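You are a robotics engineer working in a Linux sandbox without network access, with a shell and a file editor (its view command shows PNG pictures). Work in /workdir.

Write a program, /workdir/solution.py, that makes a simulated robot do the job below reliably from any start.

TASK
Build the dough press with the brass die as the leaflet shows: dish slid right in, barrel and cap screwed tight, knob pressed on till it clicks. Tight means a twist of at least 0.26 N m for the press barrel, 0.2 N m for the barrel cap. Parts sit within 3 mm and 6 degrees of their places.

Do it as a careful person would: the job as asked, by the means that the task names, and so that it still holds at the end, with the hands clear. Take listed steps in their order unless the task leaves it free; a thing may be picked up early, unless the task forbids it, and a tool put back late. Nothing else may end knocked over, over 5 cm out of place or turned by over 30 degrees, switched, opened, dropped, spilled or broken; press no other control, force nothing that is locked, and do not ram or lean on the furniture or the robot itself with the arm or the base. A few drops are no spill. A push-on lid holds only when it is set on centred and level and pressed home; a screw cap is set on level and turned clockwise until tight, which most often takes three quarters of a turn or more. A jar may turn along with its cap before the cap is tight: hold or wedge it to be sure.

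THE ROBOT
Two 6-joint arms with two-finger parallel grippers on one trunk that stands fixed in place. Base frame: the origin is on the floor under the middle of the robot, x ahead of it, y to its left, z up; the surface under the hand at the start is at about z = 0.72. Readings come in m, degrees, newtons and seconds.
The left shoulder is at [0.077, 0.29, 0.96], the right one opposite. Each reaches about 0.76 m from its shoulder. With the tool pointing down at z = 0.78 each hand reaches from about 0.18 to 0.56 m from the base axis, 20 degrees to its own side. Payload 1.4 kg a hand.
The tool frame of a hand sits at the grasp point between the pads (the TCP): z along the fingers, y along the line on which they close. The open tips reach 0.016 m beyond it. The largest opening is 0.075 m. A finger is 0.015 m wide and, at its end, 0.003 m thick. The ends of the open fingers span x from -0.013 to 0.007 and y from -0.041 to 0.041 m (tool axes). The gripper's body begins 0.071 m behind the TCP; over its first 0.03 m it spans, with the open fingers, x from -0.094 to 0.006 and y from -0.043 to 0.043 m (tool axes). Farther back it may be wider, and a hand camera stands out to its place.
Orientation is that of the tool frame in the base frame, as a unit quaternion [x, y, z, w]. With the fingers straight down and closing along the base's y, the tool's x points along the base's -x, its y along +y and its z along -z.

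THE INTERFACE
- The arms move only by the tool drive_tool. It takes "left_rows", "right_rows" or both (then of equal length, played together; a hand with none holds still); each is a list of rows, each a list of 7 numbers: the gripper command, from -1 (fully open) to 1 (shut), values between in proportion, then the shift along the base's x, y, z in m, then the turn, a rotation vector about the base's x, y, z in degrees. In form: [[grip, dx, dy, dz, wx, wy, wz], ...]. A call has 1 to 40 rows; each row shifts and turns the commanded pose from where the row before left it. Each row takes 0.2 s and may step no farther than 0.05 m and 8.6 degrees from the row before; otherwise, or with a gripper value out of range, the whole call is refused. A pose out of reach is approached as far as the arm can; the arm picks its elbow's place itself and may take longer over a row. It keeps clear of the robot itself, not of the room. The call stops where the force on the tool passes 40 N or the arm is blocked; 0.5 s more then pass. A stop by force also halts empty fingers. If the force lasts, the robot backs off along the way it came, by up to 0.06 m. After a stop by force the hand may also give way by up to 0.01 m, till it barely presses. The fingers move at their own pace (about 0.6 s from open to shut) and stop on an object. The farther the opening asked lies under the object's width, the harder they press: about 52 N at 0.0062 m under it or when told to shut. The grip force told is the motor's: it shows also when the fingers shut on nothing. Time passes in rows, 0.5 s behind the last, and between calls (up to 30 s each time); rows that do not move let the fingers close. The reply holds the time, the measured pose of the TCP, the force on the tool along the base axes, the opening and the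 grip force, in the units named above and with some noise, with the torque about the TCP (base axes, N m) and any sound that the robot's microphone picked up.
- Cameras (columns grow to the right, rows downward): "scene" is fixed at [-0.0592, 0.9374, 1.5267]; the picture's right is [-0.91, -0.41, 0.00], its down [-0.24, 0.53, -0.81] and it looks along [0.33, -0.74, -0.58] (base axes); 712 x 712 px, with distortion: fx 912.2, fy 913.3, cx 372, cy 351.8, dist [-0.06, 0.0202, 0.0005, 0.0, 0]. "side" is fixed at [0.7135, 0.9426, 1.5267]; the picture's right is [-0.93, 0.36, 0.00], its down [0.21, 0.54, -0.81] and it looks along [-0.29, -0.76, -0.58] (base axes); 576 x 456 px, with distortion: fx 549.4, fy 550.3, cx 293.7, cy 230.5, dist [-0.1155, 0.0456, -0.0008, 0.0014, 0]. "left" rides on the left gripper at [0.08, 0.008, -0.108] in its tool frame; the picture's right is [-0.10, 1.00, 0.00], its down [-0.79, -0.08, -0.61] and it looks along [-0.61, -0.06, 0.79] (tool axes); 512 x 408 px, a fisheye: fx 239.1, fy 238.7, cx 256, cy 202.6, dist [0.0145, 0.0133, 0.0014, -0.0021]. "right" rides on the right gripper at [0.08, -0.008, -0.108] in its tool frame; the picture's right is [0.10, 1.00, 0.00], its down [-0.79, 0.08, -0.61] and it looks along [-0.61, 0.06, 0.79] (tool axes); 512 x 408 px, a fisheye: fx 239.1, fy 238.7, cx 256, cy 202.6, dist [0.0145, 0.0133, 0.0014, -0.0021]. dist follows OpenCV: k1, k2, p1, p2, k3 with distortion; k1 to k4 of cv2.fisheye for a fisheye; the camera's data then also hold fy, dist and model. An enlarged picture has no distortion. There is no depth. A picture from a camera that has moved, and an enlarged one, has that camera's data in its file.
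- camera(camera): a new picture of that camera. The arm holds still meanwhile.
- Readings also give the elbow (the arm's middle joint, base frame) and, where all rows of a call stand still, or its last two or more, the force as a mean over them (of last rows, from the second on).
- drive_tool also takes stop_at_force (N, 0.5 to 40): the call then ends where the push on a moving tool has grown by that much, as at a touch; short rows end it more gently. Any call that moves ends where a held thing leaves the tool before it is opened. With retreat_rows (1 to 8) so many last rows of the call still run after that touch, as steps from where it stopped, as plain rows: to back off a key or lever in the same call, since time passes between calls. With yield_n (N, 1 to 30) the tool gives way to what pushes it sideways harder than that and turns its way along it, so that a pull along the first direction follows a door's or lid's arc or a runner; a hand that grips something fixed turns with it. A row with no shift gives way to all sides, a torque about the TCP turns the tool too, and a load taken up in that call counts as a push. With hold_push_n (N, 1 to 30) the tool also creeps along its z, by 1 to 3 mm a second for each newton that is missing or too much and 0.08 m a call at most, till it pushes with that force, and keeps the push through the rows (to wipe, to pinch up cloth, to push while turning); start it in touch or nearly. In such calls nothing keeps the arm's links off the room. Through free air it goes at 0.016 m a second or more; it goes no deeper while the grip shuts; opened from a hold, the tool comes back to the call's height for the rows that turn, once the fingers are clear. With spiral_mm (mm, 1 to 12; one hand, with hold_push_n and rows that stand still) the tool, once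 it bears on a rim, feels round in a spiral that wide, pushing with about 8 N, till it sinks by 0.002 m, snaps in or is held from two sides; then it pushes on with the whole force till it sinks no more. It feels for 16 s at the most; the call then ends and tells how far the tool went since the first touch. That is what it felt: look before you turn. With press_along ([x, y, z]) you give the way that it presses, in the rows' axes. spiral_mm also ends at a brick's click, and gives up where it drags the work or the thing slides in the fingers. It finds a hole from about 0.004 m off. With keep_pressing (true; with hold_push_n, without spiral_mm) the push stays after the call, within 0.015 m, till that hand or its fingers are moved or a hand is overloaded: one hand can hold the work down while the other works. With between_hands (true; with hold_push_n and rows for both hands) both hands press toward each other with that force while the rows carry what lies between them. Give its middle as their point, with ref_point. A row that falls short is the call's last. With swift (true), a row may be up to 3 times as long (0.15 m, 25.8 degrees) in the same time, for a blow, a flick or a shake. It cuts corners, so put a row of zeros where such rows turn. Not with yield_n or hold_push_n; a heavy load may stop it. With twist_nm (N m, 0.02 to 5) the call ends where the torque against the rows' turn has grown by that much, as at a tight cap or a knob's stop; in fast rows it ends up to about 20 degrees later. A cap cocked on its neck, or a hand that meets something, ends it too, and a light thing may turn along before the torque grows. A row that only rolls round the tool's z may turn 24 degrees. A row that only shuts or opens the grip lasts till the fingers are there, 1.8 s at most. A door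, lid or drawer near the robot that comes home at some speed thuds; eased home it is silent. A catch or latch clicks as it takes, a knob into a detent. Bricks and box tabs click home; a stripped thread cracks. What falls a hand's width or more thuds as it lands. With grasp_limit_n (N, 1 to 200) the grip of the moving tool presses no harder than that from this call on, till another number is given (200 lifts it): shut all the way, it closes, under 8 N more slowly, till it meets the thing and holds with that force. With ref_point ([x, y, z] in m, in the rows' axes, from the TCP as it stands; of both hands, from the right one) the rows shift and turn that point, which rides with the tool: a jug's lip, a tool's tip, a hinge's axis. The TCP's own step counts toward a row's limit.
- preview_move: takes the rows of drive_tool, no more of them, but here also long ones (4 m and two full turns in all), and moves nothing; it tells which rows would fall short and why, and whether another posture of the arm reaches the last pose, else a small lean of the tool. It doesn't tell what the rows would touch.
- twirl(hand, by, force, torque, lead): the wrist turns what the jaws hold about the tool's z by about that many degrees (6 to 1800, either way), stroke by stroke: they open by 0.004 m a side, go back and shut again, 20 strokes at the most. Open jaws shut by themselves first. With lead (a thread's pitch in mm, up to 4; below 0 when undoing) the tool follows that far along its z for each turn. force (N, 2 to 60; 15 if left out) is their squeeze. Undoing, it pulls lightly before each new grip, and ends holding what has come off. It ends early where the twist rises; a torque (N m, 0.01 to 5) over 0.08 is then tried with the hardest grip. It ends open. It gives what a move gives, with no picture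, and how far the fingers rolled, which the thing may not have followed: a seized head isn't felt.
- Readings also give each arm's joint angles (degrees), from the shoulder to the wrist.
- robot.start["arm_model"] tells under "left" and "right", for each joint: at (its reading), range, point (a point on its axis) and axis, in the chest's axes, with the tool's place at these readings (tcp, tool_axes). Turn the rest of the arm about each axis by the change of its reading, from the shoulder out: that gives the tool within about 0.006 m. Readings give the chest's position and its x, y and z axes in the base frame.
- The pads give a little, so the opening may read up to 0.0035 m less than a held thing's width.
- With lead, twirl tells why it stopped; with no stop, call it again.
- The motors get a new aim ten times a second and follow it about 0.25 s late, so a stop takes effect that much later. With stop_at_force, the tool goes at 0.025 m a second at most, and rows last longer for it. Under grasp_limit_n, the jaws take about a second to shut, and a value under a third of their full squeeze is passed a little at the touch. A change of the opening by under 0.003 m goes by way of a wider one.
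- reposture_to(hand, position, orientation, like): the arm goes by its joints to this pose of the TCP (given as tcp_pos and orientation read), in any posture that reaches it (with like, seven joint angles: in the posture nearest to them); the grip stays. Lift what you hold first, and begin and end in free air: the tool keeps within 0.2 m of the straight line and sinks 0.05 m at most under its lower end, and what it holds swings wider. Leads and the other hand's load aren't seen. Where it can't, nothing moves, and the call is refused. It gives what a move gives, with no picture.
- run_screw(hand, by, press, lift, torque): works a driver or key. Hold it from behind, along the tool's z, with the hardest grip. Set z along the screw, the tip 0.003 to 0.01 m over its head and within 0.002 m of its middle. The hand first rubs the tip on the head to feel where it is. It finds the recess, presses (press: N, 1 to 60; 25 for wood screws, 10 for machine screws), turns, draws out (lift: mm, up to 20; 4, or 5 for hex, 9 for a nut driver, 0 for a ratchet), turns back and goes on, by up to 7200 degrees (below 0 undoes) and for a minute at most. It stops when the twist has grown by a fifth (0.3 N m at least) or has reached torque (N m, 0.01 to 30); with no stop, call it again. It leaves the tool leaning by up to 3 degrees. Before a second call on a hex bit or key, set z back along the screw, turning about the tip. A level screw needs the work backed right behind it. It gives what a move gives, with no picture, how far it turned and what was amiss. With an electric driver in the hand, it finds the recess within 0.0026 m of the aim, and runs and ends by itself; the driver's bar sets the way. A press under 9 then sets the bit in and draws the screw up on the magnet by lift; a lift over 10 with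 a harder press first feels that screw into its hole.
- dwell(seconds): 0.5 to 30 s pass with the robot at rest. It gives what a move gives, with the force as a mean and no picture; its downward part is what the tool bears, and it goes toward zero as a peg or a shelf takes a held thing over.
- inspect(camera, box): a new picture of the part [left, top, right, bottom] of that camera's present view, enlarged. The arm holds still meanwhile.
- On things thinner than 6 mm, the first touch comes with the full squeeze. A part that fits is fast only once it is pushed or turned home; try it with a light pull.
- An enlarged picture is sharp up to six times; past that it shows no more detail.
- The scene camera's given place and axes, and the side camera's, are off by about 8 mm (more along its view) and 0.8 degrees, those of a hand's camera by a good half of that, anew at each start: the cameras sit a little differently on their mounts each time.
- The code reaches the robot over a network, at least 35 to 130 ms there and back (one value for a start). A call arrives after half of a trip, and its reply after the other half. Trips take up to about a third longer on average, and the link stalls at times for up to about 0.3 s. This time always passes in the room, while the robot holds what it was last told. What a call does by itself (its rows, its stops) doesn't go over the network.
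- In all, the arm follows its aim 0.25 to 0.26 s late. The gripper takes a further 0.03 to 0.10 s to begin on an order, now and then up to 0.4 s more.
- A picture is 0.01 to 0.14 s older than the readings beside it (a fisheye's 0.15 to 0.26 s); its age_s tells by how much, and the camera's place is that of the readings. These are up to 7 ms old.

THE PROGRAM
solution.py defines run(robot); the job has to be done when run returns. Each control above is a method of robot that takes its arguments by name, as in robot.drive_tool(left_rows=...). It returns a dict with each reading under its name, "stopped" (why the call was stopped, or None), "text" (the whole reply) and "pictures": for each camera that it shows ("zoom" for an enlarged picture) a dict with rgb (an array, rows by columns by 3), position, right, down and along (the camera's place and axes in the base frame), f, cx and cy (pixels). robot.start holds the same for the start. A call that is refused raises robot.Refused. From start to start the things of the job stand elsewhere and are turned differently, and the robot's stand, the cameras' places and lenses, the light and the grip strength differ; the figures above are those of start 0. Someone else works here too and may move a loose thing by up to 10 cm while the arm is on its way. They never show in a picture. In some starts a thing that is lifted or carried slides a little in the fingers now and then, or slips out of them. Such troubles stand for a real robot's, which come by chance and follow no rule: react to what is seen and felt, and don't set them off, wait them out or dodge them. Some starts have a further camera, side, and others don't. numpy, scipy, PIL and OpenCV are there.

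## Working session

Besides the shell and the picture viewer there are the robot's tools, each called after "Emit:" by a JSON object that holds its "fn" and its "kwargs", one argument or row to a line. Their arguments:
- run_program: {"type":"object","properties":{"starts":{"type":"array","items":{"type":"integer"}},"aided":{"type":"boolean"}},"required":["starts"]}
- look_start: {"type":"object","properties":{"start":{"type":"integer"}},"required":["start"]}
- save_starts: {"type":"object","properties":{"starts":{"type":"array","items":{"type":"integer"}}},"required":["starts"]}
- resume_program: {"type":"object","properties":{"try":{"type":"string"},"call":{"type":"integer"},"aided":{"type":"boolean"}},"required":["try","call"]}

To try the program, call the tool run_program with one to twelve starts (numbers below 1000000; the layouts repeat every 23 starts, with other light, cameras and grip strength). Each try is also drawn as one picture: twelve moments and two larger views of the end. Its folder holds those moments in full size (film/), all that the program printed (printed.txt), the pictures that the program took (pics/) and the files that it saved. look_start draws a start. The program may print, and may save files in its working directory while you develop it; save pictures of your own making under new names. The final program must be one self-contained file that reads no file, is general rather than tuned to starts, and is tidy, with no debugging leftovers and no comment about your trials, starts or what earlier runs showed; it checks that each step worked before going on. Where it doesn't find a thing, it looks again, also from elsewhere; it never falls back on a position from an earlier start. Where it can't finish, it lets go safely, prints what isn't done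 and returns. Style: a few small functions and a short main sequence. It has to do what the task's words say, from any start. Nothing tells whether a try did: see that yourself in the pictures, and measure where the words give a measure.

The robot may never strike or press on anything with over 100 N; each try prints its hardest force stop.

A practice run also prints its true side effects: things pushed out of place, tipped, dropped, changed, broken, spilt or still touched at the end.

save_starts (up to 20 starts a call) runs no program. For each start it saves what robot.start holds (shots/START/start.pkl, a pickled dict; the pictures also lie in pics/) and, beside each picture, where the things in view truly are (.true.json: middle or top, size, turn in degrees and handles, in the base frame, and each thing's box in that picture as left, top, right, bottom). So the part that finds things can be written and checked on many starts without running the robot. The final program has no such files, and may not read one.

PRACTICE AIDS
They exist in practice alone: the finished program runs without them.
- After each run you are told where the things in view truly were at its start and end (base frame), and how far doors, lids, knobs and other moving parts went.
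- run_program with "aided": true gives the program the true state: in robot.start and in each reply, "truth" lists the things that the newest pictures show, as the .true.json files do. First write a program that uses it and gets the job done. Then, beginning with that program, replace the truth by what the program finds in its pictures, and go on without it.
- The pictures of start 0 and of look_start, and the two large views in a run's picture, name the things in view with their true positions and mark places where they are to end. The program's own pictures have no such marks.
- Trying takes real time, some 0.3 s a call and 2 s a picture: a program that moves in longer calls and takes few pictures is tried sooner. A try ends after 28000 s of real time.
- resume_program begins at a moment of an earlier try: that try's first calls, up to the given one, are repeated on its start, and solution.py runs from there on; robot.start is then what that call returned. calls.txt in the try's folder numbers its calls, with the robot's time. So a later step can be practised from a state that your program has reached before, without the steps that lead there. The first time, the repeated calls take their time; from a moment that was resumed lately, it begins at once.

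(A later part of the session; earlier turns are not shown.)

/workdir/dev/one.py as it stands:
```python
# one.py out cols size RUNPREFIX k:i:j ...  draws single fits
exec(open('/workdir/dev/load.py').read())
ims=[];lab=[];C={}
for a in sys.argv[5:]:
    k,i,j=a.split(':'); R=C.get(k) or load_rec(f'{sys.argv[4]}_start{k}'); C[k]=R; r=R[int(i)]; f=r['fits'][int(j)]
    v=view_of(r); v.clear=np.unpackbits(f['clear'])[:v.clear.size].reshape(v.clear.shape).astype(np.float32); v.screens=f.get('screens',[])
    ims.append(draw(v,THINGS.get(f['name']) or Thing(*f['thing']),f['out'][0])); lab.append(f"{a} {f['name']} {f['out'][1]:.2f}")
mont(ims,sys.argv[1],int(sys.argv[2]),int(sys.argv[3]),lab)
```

```bash
cd /workdir; grep -n "== plan_dish" -A 400 runs/032_start224/log.txt | cut -c1-200 | head -230
```

```text
75:== plan_dish
76-   cost dish 9.7
77-   -> ('right', array([-36., -28.,  28.]), 'lean 15', (-0.088, -0.018, 0.02))
78-== take dish
79-#53 81.7 r n18  p [315.3, -362.9, 795.9] F [0.3, 0.6, -0.4] T [-0.02, 0.0, 0.01] gap 24.2 0.1  
80-   pic 34 fit dish share 0.82 moved [-1.7 -1.1 -1.1  0.  -0.4 -0.2] at [ 341.7 -338.7  718.9] 
81-#55 84.3 r n7  p [313.6, -371.7, 760.9] F [0.7, 0.6, 1.2] T [-0.01, 0.03, -0.05] gap 24.2 0.0  
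82-#56 85.5 r n3  p [311.9, -370.3, 760.1] F [0.6, 0.4, 0.2] T [0.0, 0.0, -0.03] gap 24.2 0.0  
83-   pic 35 fit dish share 0.77 moved [-0.7  1.1 -1.7 -0.4 -0.2  0.3] at [ 341.  -337.6  717.2] 
84-#58 87.6 r n5  p [311.1, -369.7, 743.1] F [-3.0, -0.5, 0.8] T [0.02, 0.0, 0.03] gap 24.2 0.1  
85-#59 88.8 r n3  p [312.3, -370.7, 743.5] F [-0.9, 0.2, 0.4] T [-0.02, -0.02, 0.01] gap 24.2 0.0  
86-#60 90.1 r n3 {'grasp_limit_n': 50} p [312.2, -370.9, 743.2] F [-1.3, 0.7, 0.2] T [0.0, -0.02, -0.03] gap 2.3 54.3  
87-#61 91.9 r n6  p [308.4, -369.9, 769.2] F [1.0, 0.0, -1.9] T [-0.01, 0.02, 0.0] gap 2.3 54.1  
88-== slide_dish (-0.088, -0.018, 0.02)
89-   cost goal 9.2
90-#62 99.5 r n30  p [464.2, -123.7, 780.4] F [-1.0, -0.4, -1.2] T [-0.04, -0.03, 0.0] gap 2.3 54.1  
91-   pic 36 fit dish share 0.72 moved [0.2 0.4 2.5 0.7 0.3 0.4] at [434.7 -97.2 757.5] 
92-   pic 36 fit press share 0.93 moved [-2.2  1.1  0.1 -0.1  0.1  0.2] at [376.3 -13.3 732.1] 
93-#64 101.6 r n3  p [463.9, -119.3, 777.5] F [0.3, 0.0, -1.4] T [-0.03, -0.02, -0.04] gap 2.3 53.9  
94-#65 102.8 r n3  p [461.2, -118.3, 773.6] F [0.0, -0.8, -0.7] T [-0.05, -0.01, -0.01] gap 2.3 54.1  
95-#66 106.1 r n14  p [439.2, -32.8, 774.7] F [-0.7, -0.7, -0.5] T [-0.02, -0.07, 0.02] gap 2.3 53.9  
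96-#67 107.3 r n3  p [440.0, -32.2, 772.5] F [-1.3, -0.7, -0.7] T [-0.03, -0.05, 0.05] gap 2.3 54.1  
97-   pic 37 fit dish share 0.61 moved [ 1.3 -0.3 -5.8  2.1 -6.8 -0.1] at [412.5  -5.4 743.1] 
98-   pic 38 fit dish share 0.80 moved [ 1.3 -0.4  1.2 -0.3  1.4  0.3] at [412.5  -5.5 750. ] 
99-   pic 38 fit press share 0.82 moved [-0.1 -0.2  1.3 -0.2  0.1  0.2] at [376.3 -13.5 733.4] 
100-#70 109.6 r n3  p [434.8, -27.8, 762.7] F [0.5, 0.6, -1.8] T [-0.04, -0.03, 0.02] gap 2.3 53.5  
101-#71 110.7 r n3  p [437.6, -25.6, 767.0] F [0.6, 1.5, -0.6] T [-0.07, -0.03, 0.0] gap 2.3 54.1  
102-#72 111.9 r n3  p [437.9, -25.3, 768.2] F [1.0, 0.1, -2.0] T [-0.05, -0.05, 0.04] gap 2.3 53.7  
103-#73 113.1 r n3  p [437.6, -25.0, 768.1] F [0.8, 0.7, -1.6] T [-0.06, -0.02, 0.03] gap 2.3 54.2  
104-#74 114.2 r n3  p [437.9, -24.7, 766.7] F [1.5, 0.5, -1.1] T [-0.05, -0.01, 0.01] gap 2.3 54.5  
105-   height 14.8 lateral [0.4 0.5 0. ] s [1. 4. 4.]
106-#75 115.4 r n3  p [437.5, -23.9, 765.3] F [0.8, 0.0, -0.6] T [-0.06, -0.04, 0.01] gap 2.3 54.2  
107-   height 13.3 lateral [0.1 1.3 0. ] s [1. 3. 1.]
108-#76 116.5 r n3  p [438.4, -24.3, 763.1] F [-0.2, -0.7, -1.1] T [-0.05, -0.02, -0.01] gap 2.3 53.9  
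109-   height 11.0 lateral [1.2 1.  0. ] s [-0.  2. -0.]
110-#77 117.7 r n3  p [437.6, -24.8, 760.7] F [-0.1, -0.7, 0.6] T [-0.08, 0.08, 0.01] gap 2.3 53.8  
111-   height 8.6 lateral [0.4 0.5 0. ] s [-0.  2. -2.]
112-#78 118.9 r n3  p [437.2, -24.4, 760.5] F [0.0, 0.1, 1.7] T [-0.13, 0.17, 0.01] gap 2.3 54.1  
113-   height 8.4 lateral [-0.   0.9  0. ] s [ 0.  1. -6.]
114-#79 120.0 r n3  p [437.7, -24.6, 759.8] F [0.4, -0.4, 2.4] T [-0.17, 0.26, 0.02] gap 2.3 53.9  
115-   height 7.9 lateral [0.5 0.8 0. ] s [-0.  1. -9.]
116-#80 121.2 r n3  p [437.7, -24.2, 756.4] F [-1.0, -0.5, 3.2] T [-0.15, 0.26, 0.01] gap 2.3 53.4  
117-   height 4.6 lateral [0.6 1.4 0. ] s [ -1.   0. -10.]
118-#81 122.3 r n3  p [438.5, -24.4, 755.4] F [1.0, -0.7, 5.2] T [-0.18, 0.18, 0.01] gap 2.3 53.4  
119-   height 3.7 lateral [1.3 1.1 0. ] s [ -2.  -0. -13.]
120-#82 123.5 r n3  p [439.3, -23.8, 754.9] F [-1.5, -0.2, 6.4] T [-0.06, -0.13, 0.0] gap 2.3 53.9  
121-   height 3.1 lateral [2.3 1.8 0. ] s [ -3.  -2. -16.]
122-#83 124.7 r n3  p [439.2, -23.3, 755.1] F [-2.5, -0.5, 3.1] T [-0.04, -0.12, -0.01] gap 2.3 54.0  
123-   height 3.3 lateral [2.1 2.3 0. ] s [ -1.   0. -11.]
124-   LOWERED 3.1
125-#84 125.8 r n3  p [439.7, -23.9, 755.3] F [-1.9, -0.7, 3.9] T [-0.04, -0.1, -0.01] gap 2.3 53.8  
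126-   height 11.3 lateral [0.3 0.1 1.3] s [ -1.  -3. -12.]
127-#85 127.0 r n3  p [441.1, -25.0, 755.3] F [-1.9, -0.1, 4.0] T [-0.03, -0.09, 0.0] gap 2.3 54.7  
128-   height 10.0 lateral [1.3 0.3 1.7] s [ -2.  -6. -13.]
129-#86 128.1 r n3  p [441.4, -25.6, 755.1] F [0.0, 0.7, 6.8] T [-0.04, 0.14, -0.01] gap 2.3 54.2  
130-   height 9.6 lateral [1.4 0.3 2.1] s [ -2.  -9. -14.]
131-#87 129.3 r n3  p [441.8, -26.1, 754.9] F [-0.1, 0.9, 4.6] T [0.0, -0.04, 0.01] gap 2.3 54.2  
132-   height 9.3 lateral [1.8 0.4 2.3] s [ -2. -13. -15.]
133-#88 130.5 r n3  p [442.0, -27.4, 755.0] F [0.2, 2.2, 5.1] T [-0.03, 0.22, -0.04] gap 2.3 54.1  
134-   height 8.2 lateral [2.1 0.5 2.5] s [ -3. -16. -16.]
135-#89 131.6 r n3  p [442.7, -28.1, 754.4] F [-0.3, 2.0, 5.0] T [0.04, -0.03, -0.02] gap 2.3 54.0  
136-   height 7.4 lateral [2.5 0.6 2.2] s [ -4. -19. -17.]
137-#90 132.8 r n3  p [443.1, -30.4, 754.6] F [1.2, 3.0, 4.8] T [-0.09, 0.27, -0.06] gap 2.3 54.2  
138-   height 5.3 lateral [2.6 0.6 2.5] s [ -4. -21. -18.]
139-#91 133.9 r n3  p [444.5, -33.9, 754.6] F [-0.4, 2.5, 4.5] T [0.03, 0.11, -0.05] gap 2.3 53.9  
140-   height 1.7 lateral [3.3 0.7 2.7] s [ -5. -21. -18.]
141-#92 135.1 r n3  p [445.9, -38.2, 754.7] F [0.9, 2.7, 4.0] T [-0.07, 0.19, -0.05] gap 2.3 53.7  
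142-   height -3.0 lateral [3.6 0.8 2.6] s [ -5. -21. -18.]
143-#93 136.2 r n3  p [446.0, -38.5, 754.7] F [0.3, 2.9, 4.1] T [-0.06, 0.16, -0.1] gap 2.3 54.0  
144-   height -3.2 lateral [3.6 0.8 2.7] s [ -4. -24. -17.]
145-#94 137.4 r n3  p [446.4, -38.5, 754.7] F [-2.5, 0.9, 2.0] T [0.01, -0.05, -0.09] gap 2.3 54.5  
146-   height -3.6 lateral [3.7 0.8 2.7] s [ -0. -22. -14.]
147-   LOWERED -3.2
148-#95 138.8 r n4  p [448.2, -36.1, 755.2] F [-2.9, 1.6, 2.5] T [0.04, -0.07, 0.0] gap 2.3 54.4  
149-#96 139.9 r n3  p [448.4, -35.3, 755.5] F [-2.6, 1.1, 3.9] T [0.02, -0.11, -0.01] gap 2.3 53.5  
150-#97 141.1 r n3  p [448.4, -35.0, 755.5] F [-2.1, 0.2, 3.3] T [0.14, -0.07, 0.02] gap 2.3 53.8  
151-#98 142.2 r n3  p [448.5, -34.9, 755.3] F [-2.8, 0.2, 6.2] T [0.16, -0.08, 0.08] gap 2.3 53.5  
152-   height -1.3 lateral [0.1 0.1 0. ] s [ -6. -19. -19.]
153-#99 143.4 r n3  p [448.5, -34.8, 755.1] F [-2.3, 1.7, 7.1] T [0.15, -0.07, 0.03] gap 2.3 54.3  
154-   height -1.5 lateral [0.1 0.2 0. ] s [ -6. -19. -23.]
155-#100 144.6 r n3  p [448.5, -34.8, 754.9] F [-2.9, -0.8, 8.5] T [0.13, -0.1, 0.02] gap 2.3 54.4  
156-   height -1.7 lateral [0.1 0.1 0. ] s [ -6. -19. -27.]
157-#101 145.7 r n3  p [448.7, -34.8, 754.7] F [-3.7, 0.8, 9.5] T [0.14, -0.05, 0.02] gap 2.3 54.2  
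158-   height -1.9 lateral [0.3 0.1 0. ] s [ -6. -19. -30.]
159-#102 147.1 r n4  p [448.9, -34.8, 755.2] F [-1.5, 1.1, 6.7] T [0.12, -0.05, 0.04] gap 2.3 54.3  
160-   height -1.5 lateral [0.6 0.1 0. ] s [ -6. -19. -22.]
161-#103 148.2 r n3  p [449.0, -34.8, 755.4] F [-0.4, 2.0, 4.8] T [0.12, -0.01, 0.04] gap 2.3 53.4  
162-   height -1.3 lateral [0.7 0.1 0. ] s [ -7. -18. -17.]
163-#104 149.4 r n3  p [448.9, -34.7, 755.6] F [-0.1, 2.2, 2.5] T [0.16, 0.0, 0.08] gap 2.3 53.9  
164-   height -1.1 lateral [0.6 0.2 0. ] s [ -8. -17. -13.]
165-   LOWERED -1.9
166-#105 150.6 r n3  p [448.6, -34.7, 755.6] F [3.0, 3.1, 2.9] T [0.12, -0.01, 0.06] gap 2.3 53.6  
167-   height 28.2 lateral [-0.   0.2  0.8] s [-11. -17. -14.]
168-#106 151.7 r n3  p [448.0, -34.8, 755.4] F [2.3, 2.2, 2.8] T [0.11, -0.06, 0.02] gap 2.3 54.2  
169-   height 28.1 lateral [-0.1  0.3  0.4] s [-15. -18. -14.]
170-#107 152.9 r n3  p [447.3, -34.8, 755.1] F [3.2, 3.4, 2.2] T [0.09, 0.21, 0.02] gap 2.3 53.8  
171-   height 27.8 lateral [-0.1  0.6 -0.2] s [-18. -19. -14.]
172-#108 154.1 r n3  p [446.0, -34.6, 755.1] F [3.0, 2.7, 2.3] T [0.02, 0.21, 0.03] gap 2.3 54.2  
173-   height 26.9 lateral [-0.3  1.2 -0.2] s [-20. -21. -14.]
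174-#109 155.2 r n3  p [447.1, -35.2, 754.9] F [-1.1, -0.1, 3.2] T [0.16, -0.09, 0.03] gap 2.3 53.5  
175-   height 27.6 lateral [-0.1  0.3 -0.4] s [-14. -18. -14.]
176-   LOWERED 26.9
177-#110 156.4 r n3  p [446.8, -35.1, 755.0] F [2.8, 2.1, 2.0] T [0.11, -0.06, 0.06] gap 2.3 54.2  
178-   height 27.5 lateral [-0.1  0.5 -0.3] s [-18. -20. -14.]
179-#111 157.5 r n3  p [445.6, -34.9, 755.0] F [3.6, 2.9, 1.5] T [0.04, 0.2, 0.06] gap 2.3 54.5  
180-   height 26.7 lateral [-0.2  1.  -0.5] s [-20. -21. -14.]
181-#112 158.7 r n3  p [444.8, -35.1, 755.2] F [3.3, 3.3, 1.0] T [0.03, 0.18, 0.1] gap 2.3 54.3  
182-   height 26.0 lateral [-0.2  1.1 -0.3] s [-23. -22. -13.]
183-#113 159.9 r n3  p [443.8, -35.5, 755.9] F [4.6, 3.3, 1.4] T [0.01, 0.13, 0.08] gap 2.3 54.2  
184-   height 25.2 lateral [-0.2  1.   0.3] s [-26. -23. -14.]
185-#114 161.0 r n3  p [439.5, -36.7, 755.8] F [2.8, 3.3, 1.2] T [0.04, -0.04, 0.11] gap 2.3 54.0  
186-   height 20.8 lateral [-0.2  0.8  0. ] s [-25. -24. -14.]
187-#115 162.2 r n3  p [436.5, -37.8, 755.9] F [3.6, 2.5, 1.5] T [0.0, 0.04, 0.1] gap 2.3 54.1  
188-   height 17.8 lateral [-0.1  0.5  0.1] s [-26. -24. -14.]
189-#116 163.3 r n3  p [432.4, -38.9, 755.8] F [2.9, 3.0, 1.9] T [0.05, 0.02, 0.06] gap 2.3 54.1  
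190-   height 13.5 lateral [-0.1  0.3 -0. ] s [-26. -24. -14.]
191-#117 164.5 r n3  p [428.4, -39.7, 755.8] F [3.6, 2.9, 1.0] T [-0.02, 0.25, 0.03] gap 2.3 54.1  
192-   height 9.5 lateral [-0.1  0.4 -0. ] s [-26. -24. -14.]
193-#118 165.7 r n3  p [427.7, -39.5, 756.3] F [6.0, 4.3, 1.6] T [-0.04, 0.45, 0.11] gap 2.3 54.1  
194-   height 9.2 lateral [-0.2  1.   0.5] s [-29. -25. -15.]
195-#119 166.8 r n3  p [426.8, -39.0, 756.9] F [6.5, 5.0, 0.9] T [-0.01, 0.43, 0.1] gap 2.3 54.5  
196-   height 8.8 lateral [-0.4  1.9  1.1] s [-32. -27. -16.]
197-#120 168.0 r n3  p [426.5, -39.4, 757.7] F [6.6, 3.1, 1.7] T [0.02, 0.43, 0.1] gap 2.3 54.3  
198-   height 8.7 lateral [-0.4  1.6  1.7] s [-35. -29. -17.]
199-#121 169.1 r n3  p [425.8, -39.2, 758.4] F [7.6, 4.1, 1.1] T [0.0, 0.47, 0.09] gap 2.3 54.0  
200-   height 8.4 lateral [-0.5  2.1  2.4] s [-38. -31. -19.]
201-#122 170.3 r n3  p [425.3, -39.6, 759.2] F [7.3, 4.3, 1.4] T [-0.02, 0.47, 0.13] gap 2.3 54.6  
202-   height 8.2 lateral [-0.4  2.   3.1] s [-42. -32. -21.]
203-#123 171.9 r n5  p [425.1, -39.9, 759.0] F [2.0, 1.5, 1.2] T [0.17, 0.13, 0.09] gap 2.3 54.4  
204-   height 6.7 lateral [-0.3  1.3  3.2] s [-28. -24. -16.]
205-   LOWERED 8.2
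206-#124 173.1 r n3  p [425.3, -40.0, 758.8] F [1.8, 0.4, 2.4] T [0.22, 0.13, 0.11] gap 2.3 54.2  
207-   height 1.0 lateral [ 0.1 -0.1  0. ] s [-28. -24. -20.]
208-#125 174.2 r n3  p [425.6, -39.8, 758.5] F [0.7, -0.6, 4.7] T [0.27, 0.11, 0.1] gap 2.3 54.0  
209-   height 0.6 lateral [0.5 0.1 0. ] s [-28. -24. -24.]
210-#126 175.4 r n3  p [425.8, -39.4, 758.4] F [0.1, -0.3, 5.9] T [0.23, 0.2, 0.12] gap 2.3 54.1  
211-   height 0.5 lateral [0.7 0.5 0. ] s [-29. -25. -28.]
212-#127 176.5 r n3  p [426.5, -39.0, 757.8] F [-0.8, -1.0, 8.9] T [0.27, 0.21, 0.1] gap 2.3 53.8  
213-   height -0.1 lateral [1.4 0.9 0. ] s [-30. -26. -31.]
214-#128 177.9 r n4  p [426.1, -39.8, 757.9] F [1.8, 1.7, 5.0] T [0.2, 0.21, 0.12] gap 2.3 53.8  
215-   height 0.1 lateral [0.9 0.1 0. ] s [-29. -25. -22.]
216-#129 179.1 r n3  p [425.3, -39.5, 758.2] F [1.2, 0.9, 1.2] T [0.11, 0.21, 0.06] gap 2.3 54.0  
217-   height 0.3 lateral [0.1 0.3 0. ] s [-27. -24. -19.]
218-   LOWERED -0.1
219-#130 180.2 r n3  p [425.2, -38.9, 758.5] F [3.9, 2.1, 1.9] T [0.07, 0.32, 0.09] gap 2.3 54.5  
220-   height 6.8 lateral [-0.1  0.6  1.3] s [-31. -25. -20.]
221-#131 181.4 r n3  p [425.2, -39.0, 758.5] F [5.2, 3.1, 3.4] T [0.07, 0.3, 0.06] gap 2.3 54.0  
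222-   height 7.3 lateral [-0.1  0.6  1.2] s [-35. -26. -20.]
223-#132 182.6 r n3  p [425.4, -39.0, 758.7] F [5.6, 2.8, 3.3] T [0.02, 0.34, 0.08] gap 2.3 53.7  
224-   height 7.9 lateral [-0.2  0.7  1.2] s [-39. -28. -21.]
225-#133 183.7 r n3  p [425.5, -39.0, 758.9] F [7.4, 3.1, 2.3] T [-0.02, 0.55, 0.14] gap 2.3 54.0  
226-   height 8.5 lateral [-0.2  0.8  1.2] s [-43. -29. -22.]
227-#134 185.1 r n4  p [425.7, -39.2, 758.5] F [1.8, 2.1, 3.1] T [0.16, 0.18, 0.13] gap 2.3 54.1  
228-   height 8.0 lateral [-0.1  0.3  0.9] s [-33. -26. -22.]
229-   LOWERED 8.5
230-#135 186.3 r n3  p [425.6, -39.0, 758.6] F [5.6, 3.5, 4.3] T [0.07, 0.26, 0.08] gap 2.3 54.6  
231-   height 8.1 lateral [-0.1  0.5  0.9] s [-37. -28. -22.]
232-#136 187.4 r n3  p [425.7, -39.0, 758.8] F [6.0, 2.8, 3.7] T [0.04, 0.32, 0.11] gap 2.3 53.4  
233-   height 8.6 lateral [-0.2  0.7  1. ] s [-41. -29. -23.]
234-#137 188.6 r n3  p [425.7, -39.3, 759.1] F [7.4, 3.6, 3.5] T [-0.09, 0.57, 0.13] gap 2.3 54.3  
235-   height 9.0 lateral [-0.1  0.6  1.3] s [-44. -30. -24.]
236-#138 189.7 r n3  p [425.7, -39.3, 759.3] F [9.0, 3.1, 2.6] T [-0.06, 0.6, 0.17] gap 2.3 54.2  
237-   height 9.3 lateral [-0.2  0.7  1.4] s [-48. -31. -25.]
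238-#139 190.9 r n3  p [425.6, -39.4, 759.6] F [7.7, 3.4, 3.0] T [-0.04, 0.63, 0.18] gap 2.3 53.6  
239-   height 9.7 lateral [-0.2  0.8  1.6] s [-52. -32. -26.]
240-#140 192.0 r n3  p [425.2, -39.9, 760.0] F [8.8, 3.5, 3.5] T [0.02, 0.61, 0.17] gap 2.3 54.4  
241-   height 9.6 lateral [-0.1  0.6  1.9] s [-55. -33. -28.]
242-#141 193.7 r n5  p [425.3, -39.9, 759.1] F [2.2, 0.7, 4.2] T [0.23, 0.18, 0.11] gap 2.3 53.8  
243-   height 8.2 lateral [ 0.  -0.2  1.1] s [-39. -29. -25.]
244-   LOWERED 9.6
245-#142 194.8 r n2  p [426.5, -45.5, 759.1] F [4.7, 0.4, 4.4] T [0.22, 0.33, 0.01] gap 16.5 0.1  
246-#143 197.2 r n9  p [378.2, -74.6, 782.3] F [0.7, -1.1, -0.3] T [-0.01, -0.01, -0.01] gap 16.5 0.1  
247-== over_seat dish
248-   pic 39 fit dish share 0.88 moved [ 3.8 -2.   1.8  2.7  1.3 -1. ] at [397.9 -11.5 735.2] 
249-   pic 39 fit press share 0.75 moved [-1.  -1.6 -0.1  0.1  0.4 -1.3] at [375.2 -15.1 733.3] 
250-   -> inf
251-TROUBLE the dish does not lie in its place
252-== clear_hands
253-#145 202.5 r n19  p [372.3, -71.3, 915.9] F [0.2, -0.1, -0.6] T [0.03, -0.03, 0.01] gap 16.5 0.0  
254-#146 204.9 r n8  p [343.7, -27.5, 856.3] F [0.3, -0.4, 0.8] T [-0.03, 0.0, -0.02] gap 74.9 0.1  
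255-== over_seat dish
256-   pic 40 fit dish share 0.71 moved [ 5.1 -0.2 -0.6  0.4  1.3  0.6] at [398.3 -11.7 732.7] 
257-   pic 40 fit press share 0.68 moved [ 0.8  0.3 -0.7  0.5 -0.1 -0.1] at [376.1 -14.8 732.6] 
258-   -> inf
259:== plan_dish
260-   cost dish 8.2
261-   -> ('right', array([-36., -39.,  28.]), 'lean 25', (-0.088, -0.018, 0.02))
262-== take dish
263-#148 210.3 r n11  p [423.8, -35.8, 806.4] F [-3.0, -1.9, 0.6] T [0.0, -0.04, -0.02] gap 24.7 0.2  
264-   pic 41 fit dish share 0.85 moved [ 2.2 -2.  -0.   0.1  1.3 -1. ] at [400.4 -13.7 732.7] 
265-#150 212.8 r n7  p [435.5, -41.9, 771.3] F [-0.8, -0.4, -0.4] T [0.01, 0.08, -0.04] gap 24.7 0.0  
266-#151 213.9 r n3  p [436.9, -41.1, 771.7] F [-0.4, -1.5, -0.1] T [-0.03, -0.03, 0.02] gap 24.7 0.1  
267-   pic 42 fit dish share 0.84 moved [-0.3 -0.1  1.1 -0.2  1.8 -0.4] at [400.1 -13.8 733.8] 
268-#153 215.7 r n4  p [440.5, -39.1, 759.4] F [-0.3, -1.1, 0.0] T [0.01, 0.03, 0.04] gap 24.7 0.0  
269-#154 216.9 r n3  p [439.6, -40.4, 757.8] F [0.7, 0.9, 0.3] T [-0.02, 0.04, 0.0] gap 24.7 0.0  
270-#155 218.1 r n3  p [439.3, -40.0, 757.8] F [0.5, -1.2, -0.3] T [-0.02, 0.04, 0.01] gap 24.7 0.0  
271-#156 219.2 r n3  p [439.3, -40.3, 757.9] F [0.1, -0.1, -0.6] T [0.0, -0.01, 0.0] gap 24.7 0.0  
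272-#157 220.4 r n3  p [439.6, -40.0, 758.6] F [-0.6, 0.1, -0.2] T [0.02, -0.02, 0.0] gap 24.7 0.0  
273-#158 221.8 r n3 {'grasp_limit_n': 50} p [439.3, -38.0, 758.9] F [-0.9, -1.2, -0.7] T [0.0, -0.03, -0.03] gap 2.0 53.7  
274-#159 223.5 r n6  p [436.8, -40.7, 780.8] F [0.2, 0.7, -1.7] T [0.02, -0.04, -0.03] gap 2.0 54.5  
275-== slide_dish (-0.088, -0.018, 0.02)
276-#160 226.1 r n6  p [470.4, -120.6, 779.6] F [1.0, 2.2, -2.2] T [-0.03, -0.07, -0.02] gap 2.0 53.3  
277-   pic 43 fit dish share 0.75 moved [ 0.3 -0.2 -0.   0.3  0.6  0.1] at [430.7 -96.4 754.2] 
278-   pic 43 fit press share 0.89 moved [ 1.3 -1.3 -0.3 -0.1  0.2 -0.8] at [377.4 -16.1 732.4] 
279-#162 230.3 r n14  p [453.6, -35.8, 781.2] F [-0.7, -0.6, -1.6] T [-0.02, -0.07, 0.03] gap 2.0 54.1  
280-#163 231.6 r n3  p [453.0, -35.1, 777.3] F [-0.4, -0.9, -0.9] T [-0.05, -0.07, 0.0] gap 2.0 54.0  
281-#164 232.9 r n3  p [452.3, -35.4, 775.2] F [0.7, 0.1, -2.6] T [-0.05, -0.02, 0.03] gap 2.0 53.1  
282-   pic 44 fit dish share 0.65 moved [-0.4 -0.5  1.9  1.3  1.   0.3] at [413.  -10.2 751.5] 
283-   pic 44 fit press share 0.95 moved [-1.3  1.9  0.8 -0.  -0.2  0.5] at [376.1 -14.2 733.1] 
284-#166 235.2 r n4  p [448.9, -26.7, 770.5] F [-0.3, 1.2, -2.5] T [-0.05, -0.06, 0.01] gap 2.0 53.8  
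285-#167 236.4 r n3  p [448.7, -25.0, 768.8] F [-0.7, 1.0, -0.9] T [-0.08, -0.05, 0.01] gap 2.0 54.1  
286-#168 237.6 r n3  p [449.5, -25.2, 766.6] F [-0.1, -0.5, -0.6] T [-0.03, -0.03, 0.01] gap 2.0 54.3  
287-   height 12.9 lateral [ 0.8 -0.2  0. ] s [ 2. -1. -0.]
288-#169 238.8 r n3  p [448.7, -24.9, 762.7] F [-0.2, 0.6, -0.3] T [-0.04, 0.03, 0.07] gap 2.0 53.9  
289-   height 9.0 lateral [0.1 0.3 0. ] s [ 2. -1. -1.]
290-#170 239.9 r n3  p [449.0, -24.9, 761.4] F [-0.4, -1.4, 0.3] T [-0.02, 0.12, 0.03] gap 2.0 53.8  
291-   height 7.7 lateral [0.4 0.3 0. ] s [ 2. -1. -3.]
292-#171 241.1 r n3  p [449.1, -24.8, 760.0] F [-1.5, -1.2, 2.4] T [0.0, 0.22, 0.0] gap 2.0 54.1  
293-   height 6.5 lateral [0.5 0.4 0. ] s [ 2. -1. -6.]
294-#172 242.2 r n3  p [449.5, -24.2, 758.1] F [-0.8, 0.0, 2.9] T [0.01, 0.16, 0.06] gap 2.0 54.0  
295-   height 4.5 lateral [0.9 1.  0. ] s [ 1. -2. -8.]
296-#173 243.4 r n3  p [450.5, -23.2, 758.2] F [-0.2, -0.6, 3.5] T [-0.02, 0.16, 0.02] gap 2.0 54.0  
297-   height 4.7 lateral [2.  2.1 0. ] s [ -1.  -4. -12.]
298-#174 244.6 r n3  p [453.2, -21.8, 757.5] F [-0.9, -0.2, 6.2] T [-0.01, 0.04, 0.07] gap 2.0 53.7  
299-   height 3.6 lateral [5.1 3.8 0. ] s [ -5.  -6. -15.]
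300-#175 245.7 r n3  p [454.6, -20.1, 757.3] F [-0.7, -0.7, 7.7] T [-0.07, 0.03, -0.01] gap 2.0 54.5  
301-   height 3.3 lateral [6.7 5.6 0. ] s [ -7.  -9. -19.]
302-#176 247.1 r n4  p [458.1, -17.7, 757.7] F [-1.7, -1.5, 2.5] T [0.0, 0.01, 0.08] gap 2.0 53.9  
303-   height 3.8 lateral [10.   7.9  0. ] s [ -4.  -6. -10.]
304-   LOWERED 3.3
```

```bash
cd /workdir; grep -n "pic \(4[5-9]\|5[0-9]\|6[0-9]\) \|TROUBLE\|LOWERED\|-> " runs/032_start224/log.txt | sed -n 1,90p | cut -c1-160; python3 dev/one.py v/a.png 3 420 032 224:38:0 224:39:0 224:40:0 224:45:0 224:46:0 224:47:0
```

```text
77:   -> ('right', array([-36., -28.,  28.]), 'lean 15', (-0.088, -0.018, 0.02))
124:   LOWERED 3.1
147:   LOWERED -3.2
165:   LOWERED -1.9
176:   LOWERED 26.9
205:   LOWERED 8.2
218:   LOWERED -0.1
229:   LOWERED 8.5
244:   LOWERED 9.6
250:   -> inf
251:TROUBLE the dish does not lie in its place
258:   -> inf
261:   -> ('right', array([-36., -39.,  28.]), 'lean 25', (-0.088, -0.018, 0.02))
304:   LOWERED 3.3
331:   LOWERED -4.9
347:   LOWERED -1.6
358:   LOWERED 32.2
393:   LOWERED 0.4
404:   LOWERED -0.2
415:   LOWERED 1.7
419:   pic 45 fit dish share 0.80 moved [ 4.  -1.5  1.1 -0.3 -0.  -2.1] at [398.  -12.2 734.3] 
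420:   pic 45 fit press share 0.72 moved [-0.4 -0.6 -0.1  0.   0.3 -0.5] at [375.7 -14.8 733. ] 
421:   -> inf
422:TROUBLE the dish does not lie in its place
427:   pic 46 fit dish share 0.76 moved [ 2.8 -0.8  1.4 -1.   1.5 -0.6] at [396.5 -12.3 734.4] 
428:   pic 46 fit press share 0.70 moved [ 0.2 -0.4  0.5  0.8 -0.2  0.3] at [375.9 -15.2 733.5] 
429:   -> 3.2
432:   -> ('right', array([-36., -41.,  28.]), 'lean 20', (-0.088, -0.018, 0.02))
435:   pic 47 fit dish share 0.86 moved [ 4.9 -1.2 -2.4  1.5  2.2 -0.5] at [401.3 -13.5 732. ] 
437:   pic 48 fit dish share 0.88 moved [-2.4  0.5 -1.3  2.  -1.4 -0.9] at [399.  -13.1 730.7] 
449:TROUBLE the dish is not between the fingers
454:   pic 49 fit dish share 0.77 moved [ 2.7 -1.   1.  -0.9  1.7 -1. ] at [396.6 -12.7 734.5] 
455:   pic 49 fit press share 0.67 moved [ 1.3 -0.  -1.1  0.3 -0.2 -0.1] at [377.3 -15.2 732.4] 
456:   -> 3.1
459:   -> ('right', array([-36., -39.,  28.]), 'lean 25', (-0.088, -0.018, 0.02))
462:   pic 50 fit dish share 0.92 moved [ 1.5  0.6 -0.4  3.   2.2 -0.3] at [398.1 -12.  734.1] 
466:   pic 51 fit dish share 0.90 moved [-0.5  0.3  0.2  3.4  2.7  0. ] at [397.6 -11.7 734.3] 
473:TROUBLE the dish is not between the fingers
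478:   pic 52 fit dish share 0.60 moved [-3.5 -1.4 -1.5 -3.  -2.7 -0.3] at [391.8 -13.2 731. ] 
479:   pic 52 fit dish share 0.58 moved [-2.  -1.1 -2.  -2.9 -4.4 -0.6] at [393.2 -12.9 730.4] 
480:   pic 52 fit dish share 0.58 moved [-2.4 -1.  -1.8 -2.8 -1.   0. ] at [392.9 -12.8 730.6] 
481:   pic 52 fit press share 0.65 moved [-0.4  0.6  0.3  0.2 -0.2  0.2] at [376.9 -14.6 732.7] 
482:   -> inf
485:   -> ('right', array([-36., -41.,  28.]), 'lean 20', (-0.088, -0.018, 0.02))
488:   pic 53 fit dish share 0.59 moved [-0.2  1.7  0.9  4.4 -0.8 -0.9] at [392.7 -11.1 731.5] 
492:   pic 54 fit dish share 0.00 moved [ 0.2 -1.2 -1.1  0.   1.1  2.5] at [392.9 -12.3 730.4] 
493:TROUBLE the dish is not where it was
498:   pic 55 fit dish share 0.59 moved [-3.7 -1.9 -1.9 -2.7 -2.7 -0.3] at [391.2 -13.1 730.8] 
499:   pic 55 fit dish share 0.45 moved [-1.7 -1.9 -0.5 -3.5 -1.6  0.1] at [393.1 -13.1 732.2] 
500:   pic 55 fit dish share 0.61 moved [-1.5 -1.4 -2.2 -2.9 -0.2  0.2] at [393.3 -12.5 730.6] 
501:   pic 55 fit press share 0.67 moved [-0.7 -0.1  0.5  0.7 -0.1  0.1] at [376.2 -14.7 733.2] 
502:   -> inf
505:   -> ('right', array([-36., -41.,  28.]), 'lean 20', (-0.088, -0.018, 0.02))
508:   pic 56 fit dish share 0.00 moved [ 1.4 -2.4 -0.8  1.1  1.9 -0.4] at [394.8 -14.9 729.7] 
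509:TROUBLE the dish is not where it was
514:   pic 57 fit dish share 0.51 moved [ 1.5 -2.6  6.1 -1.4 -4.3 -1. ] at [395.6 -13.8 739.3] 
515:   pic 57 fit dish share 0.44 moved [ 0.8 -0.8 -2.9 -2.1 -1.7  0.1] at [394.9 -12.  730.3] 
516:   pic 57 fit dish share 0.59 moved [-1.3 -1.6 -2.  -2.2 -0.3 -0.1] at [392.8 -12.8 731.2] 
517:   pic 57 fit press share 0.65 moved [ 0.6  0.  -0.6  0.3 -0.3 -0.2] at [376.8 -14.7 732.6] 
518:   -> inf
521:   -> ('right', array([-36., -41.,  28.]), 'lean 20', (-0.088, -0.018, 0.02))
524:   pic 58 fit dish share 0.00 moved [ 1.4 -2.2 -1.1  1.2  2.  -0.2] at [394.2 -15.  730.1] 
525:TROUBLE the dish is not where it was
530:   pic 59 fit dish share 0.56 moved [-0.9 -1.5 -0.7 -3.2 -1.   0.1] at [393.8 -12.7 732. ] 
531:   pic 59 fit dish share 0.62 moved [ 0.3 -0.8 -3.6 -3.2 -3.  -0.3] at [395.1 -12.1 729. ] 
532:   pic 59 fit dish share 0.60 moved [-1.3 -1.2 -2.  -2.8 -0.2  0.2] at [393.5 -12.4 730.7] 
533:   pic 59 fit press share 0.70 moved [-0.7  0.   0.7  0.7 -0.1  0.2] at [376.1 -14.7 733.3] 
534:   -> inf
537:   -> ('right', array([-36., -41.,  28.]), 'lean 20', (-0.088, -0.018, 0.02))
540:   pic 60 fit dish share 0.60 moved [ 0.3  1.6 -0.1  4.1  0.2 -1.1] at [393.7 -10.8 730.6] 
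543:   pic 61 fit dish share 0.00 moved [ 1.   0.9 -0.2  0.4 -0.1  0.9] at [394.8  -9.9 730.4] 
544:TROUBLE the dish is not where it was
```

View /workdir/v/a.png

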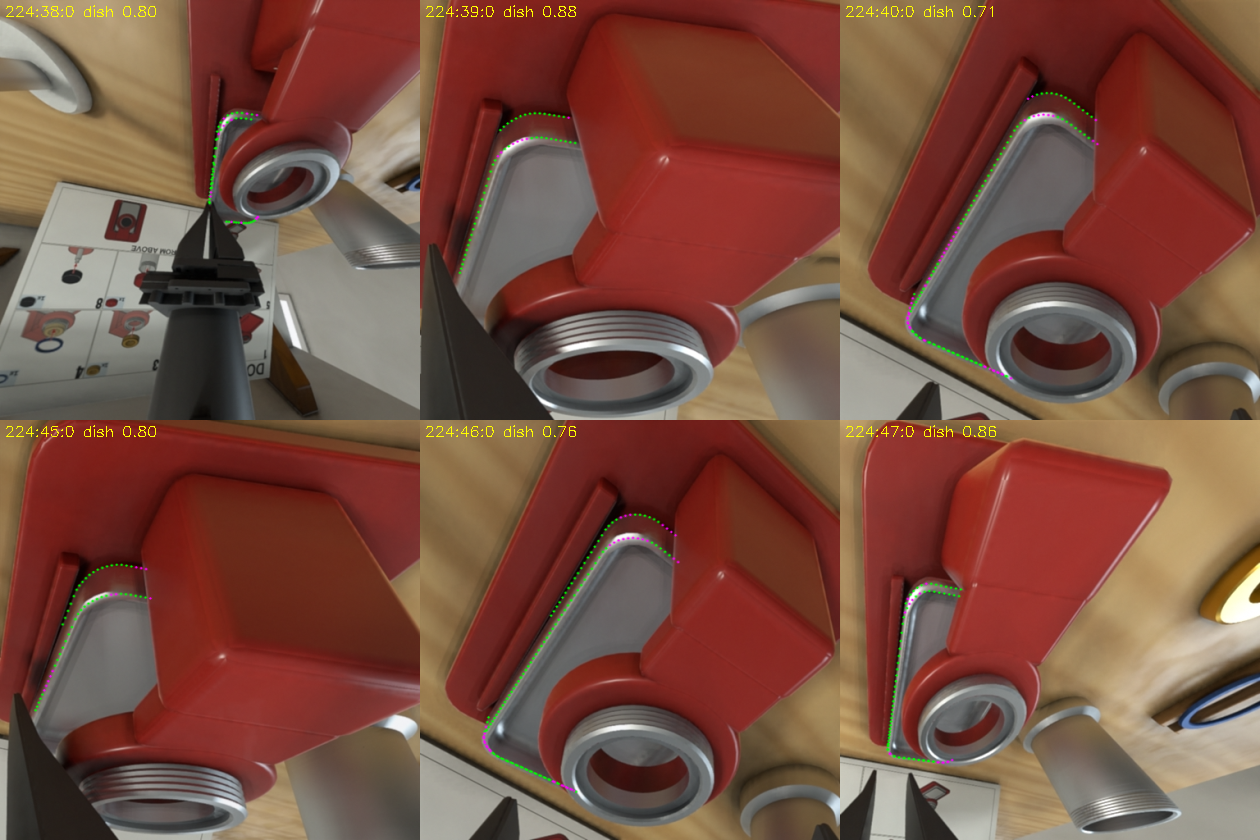

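```bash
cd /workdir; sed -n '305,478p' runs/032_start224/log.txt | grep -v "^#[0-9]* .* n3  p.*gap 2" | cut -c1-170; cat dev/dishstat.py; python3 dev/one.py v/a.png 3 420 032 224:48:0 224:49:0 224:51:0 224:52:0 224:53:0 224:55:0
```

```text
   height 14.9 lateral [0.3 0.1 1.2] s [ -4.  -9. -11.]
   height 14.4 lateral [0.4 0.1 1.4] s [ -3. -12. -12.]
   height 13.8 lateral [0.5 0.1 1.7] s [ -3. -15. -12.]
   height 12.2 lateral [1.2 0.2 1.4] s [ -4. -18. -13.]
   height 8.8 lateral [2.8 0.5 1.6] s [ -6. -18. -14.]
   height 6.3 lateral [2.7 0.5 1.7] s [ -7. -20. -15.]
   height 3.5 lateral [2.4 0.5 1.5] s [ -8. -21. -16.]
   height -0.4 lateral [2.6 0.5 1.3] s [ -9. -21. -16.]
   height -3.9 lateral [2.6 0.5 1.3] s [ -9. -22. -16.]
   height -4.1 lateral [2.6 0.5 1.7] s [ -9. -25. -16.]
   height -4.6 lateral [2.6 0.5 2. ] s [ -8. -29. -16.]
   height -4.9 lateral [2.5 0.5 2.3] s [ -7. -32. -16.]
#189 262.4 r n4  p [464.3, -38.4, 756.8] F [-1.3, 2.4, 1.4] T [0.12, -0.01, -0.13] gap 2.0 54.1  
   height -4.3 lateral [2.3 0.4 2.2] s [ -4. -24. -12.]
   LOWERED -4.9
#190 263.7 r n4  p [465.0, -35.3, 757.3] F [-1.8, 2.3, 2.5] T [0.02, -0.03, -0.08] gap 2.0 53.6  
   height -0.7 lateral [-0.  -0.1  0. ] s [ -6. -21. -17.]
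   height -1.0 lateral [0.5 0.1 0. ] s [ -7. -21. -21.]
   height -1.3 lateral [ 0.4 -0.1  0. ] s [ -7. -21. -25.]
   height -1.6 lateral [ 0.6 -0.   0. ] s [ -7. -21. -29.]
#197 272.1 r n4  p [466.0, -34.3, 756.8] F [-1.0, 0.5, 5.6] T [0.19, 0.13, 0.0] gap 2.0 54.2  
   height -1.1 lateral [ 0.8 -0.2  0. ] s [ -7. -21. -20.]
   height -0.9 lateral [ 0.8 -0.1  0. ] s [ -8. -20. -16.]
   LOWERED -1.6
   height 32.7 lateral [-0.   0.2  0.7] s [-11. -21. -17.]
   height 32.6 lateral [-0.1  0.5  0.5] s [-15. -22. -17.]
   height 32.6 lateral [-0.1  0.5 -0. ] s [-18. -23. -17.]
   height 32.2 lateral [-0.2  0.8 -0.4] s [-21. -24. -17.]
#203 279.3 r n4  p [464.6, -34.6, 757.0] F [-0.5, 0.4, 3.0] T [0.19, -0.03, -0.04] gap 2.0 54.0  
   height 32.3 lateral [-0.   0.2 -0.1] s [-14. -22. -17.]
   LOWERED 32.2
   height 32.3 lateral [-0.1  0.3 -0.1] s [-18. -23. -17.]
   height 32.0 lateral [-0.2  1.2 -0.2] s [-21. -24. -17.]
   height 29.7 lateral [-0.3  1.4 -0.3] s [-22. -25. -17.]
   height 26.6 lateral [-0.2  1.3 -0.4] s [-23. -26. -17.]
   height 22.5 lateral [-0.3  1.3 -0.6] s [-22. -27. -16.]
   height 17.7 lateral [-0.2  0.8 -0.7] s [-22. -27. -16.]
   height 13.7 lateral [-0.1  0.4 -0.4] s [-22. -27. -16.]
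   height 9.4 lateral [-0.1  0.7 -0.4] s [-21. -28. -16.]
   height 6.1 lateral [-0.1  0.5 -0.1] s [-22. -28. -16.]
   height 3.1 lateral [-0.2  0.8  0.1] s [-23. -28. -16.]
   height 2.5 lateral [-0.3  1.6  0.7] s [-26. -30. -17.]
   height 1.5 lateral [-0.4  1.8  1.8] s [-28. -31. -18.]
   height 0.8 lateral [-0.3  1.7  2.1] s [-31. -33. -20.]
   height 0.7 lateral [-0.4  2.1  2.3] s [-34. -35. -22.]
   height 0.4 lateral [-0.4  2.2  2.7] s [-37. -35. -23.]
   height 0.4 lateral [-0.5  2.6  3.2] s [-41. -36. -24.]
#220 299.4 r n4  p [431.0, -39.9, 761.1] F [3.4, 0.0, -0.6] T [0.12, -0.04, 0.13] gap 2.0 54.3  
   height 0.3 lateral [-0.5  2.6  2.7] s [-29. -29. -19.]
   LOWERED 0.4
   height 0.6 lateral [0.4 0.2 0. ] s [-29. -29. -23.]
   height 0.4 lateral [ 1.2 -0.2  0. ] s [-30. -29. -26.]
   height 0.2 lateral [0.6 0.6 0. ] s [-30. -29. -30.]
   height -0.2 lateral [1.4 0.6 0. ] s [-31. -30. -34.]
#225 305.4 r n4  p [432.1, -39.4, 760.6] F [2.2, 1.7, 4.0] T [0.16, 0.23, 0.05] gap 2.0 53.8  
   height 0.2 lateral [1.1 0.4 0. ] s [-31. -30. -25.]
   LOWERED -0.2
   height 1.9 lateral [-0.1  0.3  0.9] s [-35. -30. -26.]
   height 1.7 lateral [-0.   0.2  0.7] s [-38. -31. -26.]
   height 1.6 lateral [-0.1  0.3  0.9] s [-42. -32. -27.]
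   height 1.7 lateral [-0.   0.2  1.5] s [-46. -32. -28.]
#230 311.5 r n4  p [431.0, -40.3, 761.6] F [2.1, 0.1, 2.9] T [0.21, 0.18, 0.18] gap 2.0 54.5  
   height 1.4 lateral [ 0.  -0.2  1.2] s [-37. -31. -28.]
   LOWERED 1.7
#231 312.6 r n2  p [432.2, -46.1, 761.9] F [3.5, -0.9, 4.8] T [0.33, 0.29, 0.09] gap 16.8 0.0  
#232 315.0 r n9  p [381.8, -71.8, 779.3] F [1.2, 0.9, -0.3] T [-0.03, -0.05, -0.04] gap 17.0 0.1  
== over_seat dish
   pic 45 fit dish share 0.80 moved [ 4.  -1.5  1.1 -0.3 -0.  -2.1] at [398.  -12.2 734.3] 
   pic 45 fit press share 0.72 moved [-0.4 -0.6 -0.1  0.   0.3 -0.5] at [375.7 -14.8 733. ] 
   -> inf
TROUBLE the dish does not lie in its place
== clear_hands
#234 320.6 r n20  p [372.5, -72.3, 915.4] F [0.2, 0.4, -1.5] T [-0.01, -0.05, -0.03] gap 17.0 0.0  
#235 323.0 r n8  p [341.4, -28.0, 854.7] F [0.1, 0.0, -0.5] T [-0.01, 0.04, -0.04] gap 74.9 0.1  
== over_seat dish
   pic 46 fit dish share 0.76 moved [ 2.8 -0.8  1.4 -1.   1.5 -0.6] at [396.5 -12.3 734.4] 
   pic 46 fit press share 0.70 moved [ 0.2 -0.4  0.5  0.8 -0.2  0.3] at [375.9 -15.2 733.5] 
   -> 3.2
== plan_dish
   cost dish 8.2
   -> ('right', array([-36., -41.,  28.]), 'lean 20', (-0.088, -0.018, 0.02))
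== take dish
#237 328.9 r n14  p [426.8, -39.8, 809.7] F [-0.1, 0.2, 0.0] T [0.01, -0.01, -0.03] gap 24.7 0.0  
   pic 47 fit dish share 0.86 moved [ 4.9 -1.2 -2.4  1.5  2.2 -0.5] at [401.3 -13.5 732. ] 
#239 331.4 r n7  p [438.3, -40.4, 772.1] F [-1.9, -0.7, 0.5] T [0.01, 0.01, 0.0] gap 24.7 0.0  
   pic 48 fit dish share 0.88 moved [-2.4  0.5 -1.3  2.  -1.4 -0.9] at [399.  -13.1 730.7] 
#241 333.4 r n5  p [441.7, -38.1, 759.2] F [0.4, 0.3, 0.3] T [-0.02, 0.02, 0.02] gap 24.7 0.1  
#249 347.4 r n3 {'grasp_limit_n': 50} p [437.8, -42.9, 755.0] F [0.4, 0.5, 0.0] T [-0.02, -0.04, 0.18] gap 8.3 54.1  
#250 348.6 r n2  p [437.6, -42.8, 755.1] F [0.7, -0.7, -0.7] T [-0.03, -0.02, 0.06] gap 22.6 0.1  
#251 351.0 r n9  p [428.7, -44.8, 802.1] F [0.4, -0.2, -0.1] T [0.01, -0.01, 0.01] gap 22.6 0.2  
TROUBLE the dish is not between the fingers
== clear_hands
#252 354.9 r n17  p [423.6, -43.4, 917.1] F [0.9, -0.9, 0.4] T [0.04, -0.01, 0.03] gap 22.6 0.1  
#253 357.3 r n8  p [343.7, -29.7, 854.0] F [0.4, 0.9, 1.0] T [-0.04, 0.02, -0.04] gap 75.2 0.0  
== over_seat dish
   pic 49 fit dish share 0.77 moved [ 2.7 -1.   1.  -0.9  1.7 -1. ] at [396.6 -12.7 734.5] 
   pic 49 fit press share 0.67 moved [ 1.3 -0.  -1.1  0.3 -0.2 -0.1] at [377.3 -15.2 732.4] 
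   -> 3.1
== plan_dish
   cost dish 8.3
   -> ('right', array([-36., -39.,  28.]), 'lean 25', (-0.088, -0.018, 0.02))
== take dish
#255 362.9 r n11  p [422.8, -37.3, 811.9] F [-3.5, -2.6, 0.2] T [0.05, -0.03, 0.08] gap 24.1 0.1  
   pic 50 fit dish share 0.92 moved [ 1.5  0.6 -0.4  3.   2.2 -0.3] at [398.1 -12.  734.1] 
#257 365.4 r n7  p [432.9, -42.2, 771.0] F [-1.6, -0.2, 0.1] T [-0.02, 0.02, 0.02] gap 24.1 0.1  
   pic 51 fit dish share 0.90 moved [-0.5  0.3  0.2  3.4  2.7  0. ] at [397.6 -11.7 734.3] 
#261 369.7 r n5  p [435.7, -40.9, 756.7] F [-0.4, 0.3, 0.0] T [-0.02, 0.0, -0.01] gap 24.1 0.0  
#264 373.6 r n3 {'grasp_limit_n': 50} p [439.6, -42.9, 756.0] F [-0.8, -1.8, 0.6] T [-0.07, -0.03, -0.15] gap 7.1 54.1  
#265 374.8 r n2  p [439.0, -41.0, 756.2] F [-1.2, 0.1, 1.4] T [-0.04, -0.01, -0.02] gap 20.9 0.1  
#266 377.1 r n9  p [430.6, -45.1, 798.9] F [0.2, 1.3, 0.1] T [0.0, -0.03, 0.02] gap 20.9 0.1  
TROUBLE the dish is not between the fingers
== clear_hands
#267 381.1 r n17  p [422.3, -46.1, 917.0] F [0.0, 0.4, -0.8] T [-0.02, 0.01, 0.03] gap 20.9 0.1  
#268 383.5 r n8  p [344.6, -26.9, 852.3] F [1.3, 0.6, 0.6] T [-0.05, 0.01, 0.0] gap 74.5 0.1  
== over_seat dish
   pic 52 fit dish share 0.60 moved [-3.5 -1.4 -1.5 -3.  -2.7 -0.3] at [391.8 -13.2 731. ] 
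exec(open('/workdir/dev/load.py').read())
import re
for d in sorted(glob.glob('runs/02[3-7]_start*')+glob.glob('runs/03[1-9]_start*')):
    if not os.path.exists(d+'/rec.pkl'): continue
    t=open(d+'/log.txt').read()
    segs=re.findall(r'== slide_dish(.*?)(?:== over_seat|== clear_hands|$)',t,re.S)
    Ls=[' '.join(re.findall(r'LOWERED (\S+)',s)) for s in segs]
    grip=re.findall(r"== plan_dish.*?array\(\[\s*(\S+?)\.?,\s*(\S+?)\.?,",t,re.S)
    R=pickle.load(open(d+'/rec.pkl','rb')); out=[]
    for i,r in enumerate(R):
        if r['tag']!='over_seat dish' or r['fits'][-1]['name']!='press': continue
        f=r['fits'][-2]; v=view_of(r); v.clear=np.unpackbits(f['clear'])[:v.clear.size].reshape(v.clear.shape).astype(np.float32); v.screens=f['screens']
        P=r['fits'][-1]['out'][0]; g=f['guess']
        p,s=v.fit(THINGS['dish'],doubt(4,5,8,3),g)
        rel=lambda q:np.degrees(Rotation.from_matrix(g[:3,:3].T@q[:3,:3]).as_rotvec())
        tr=r['truth'].get('dish'); out.append(f"roll {rel(f['out'][0])[1]:.1f}/{rel(p)[1]:.1f}"+(f" T{tr['tilt']:.0f}" if tr and tr['tilt']>1 else ''))
    if Ls: print(d[6:].replace('_start',':'),grip[0],' || '.join(Ls),'|',', '.join(out))
```

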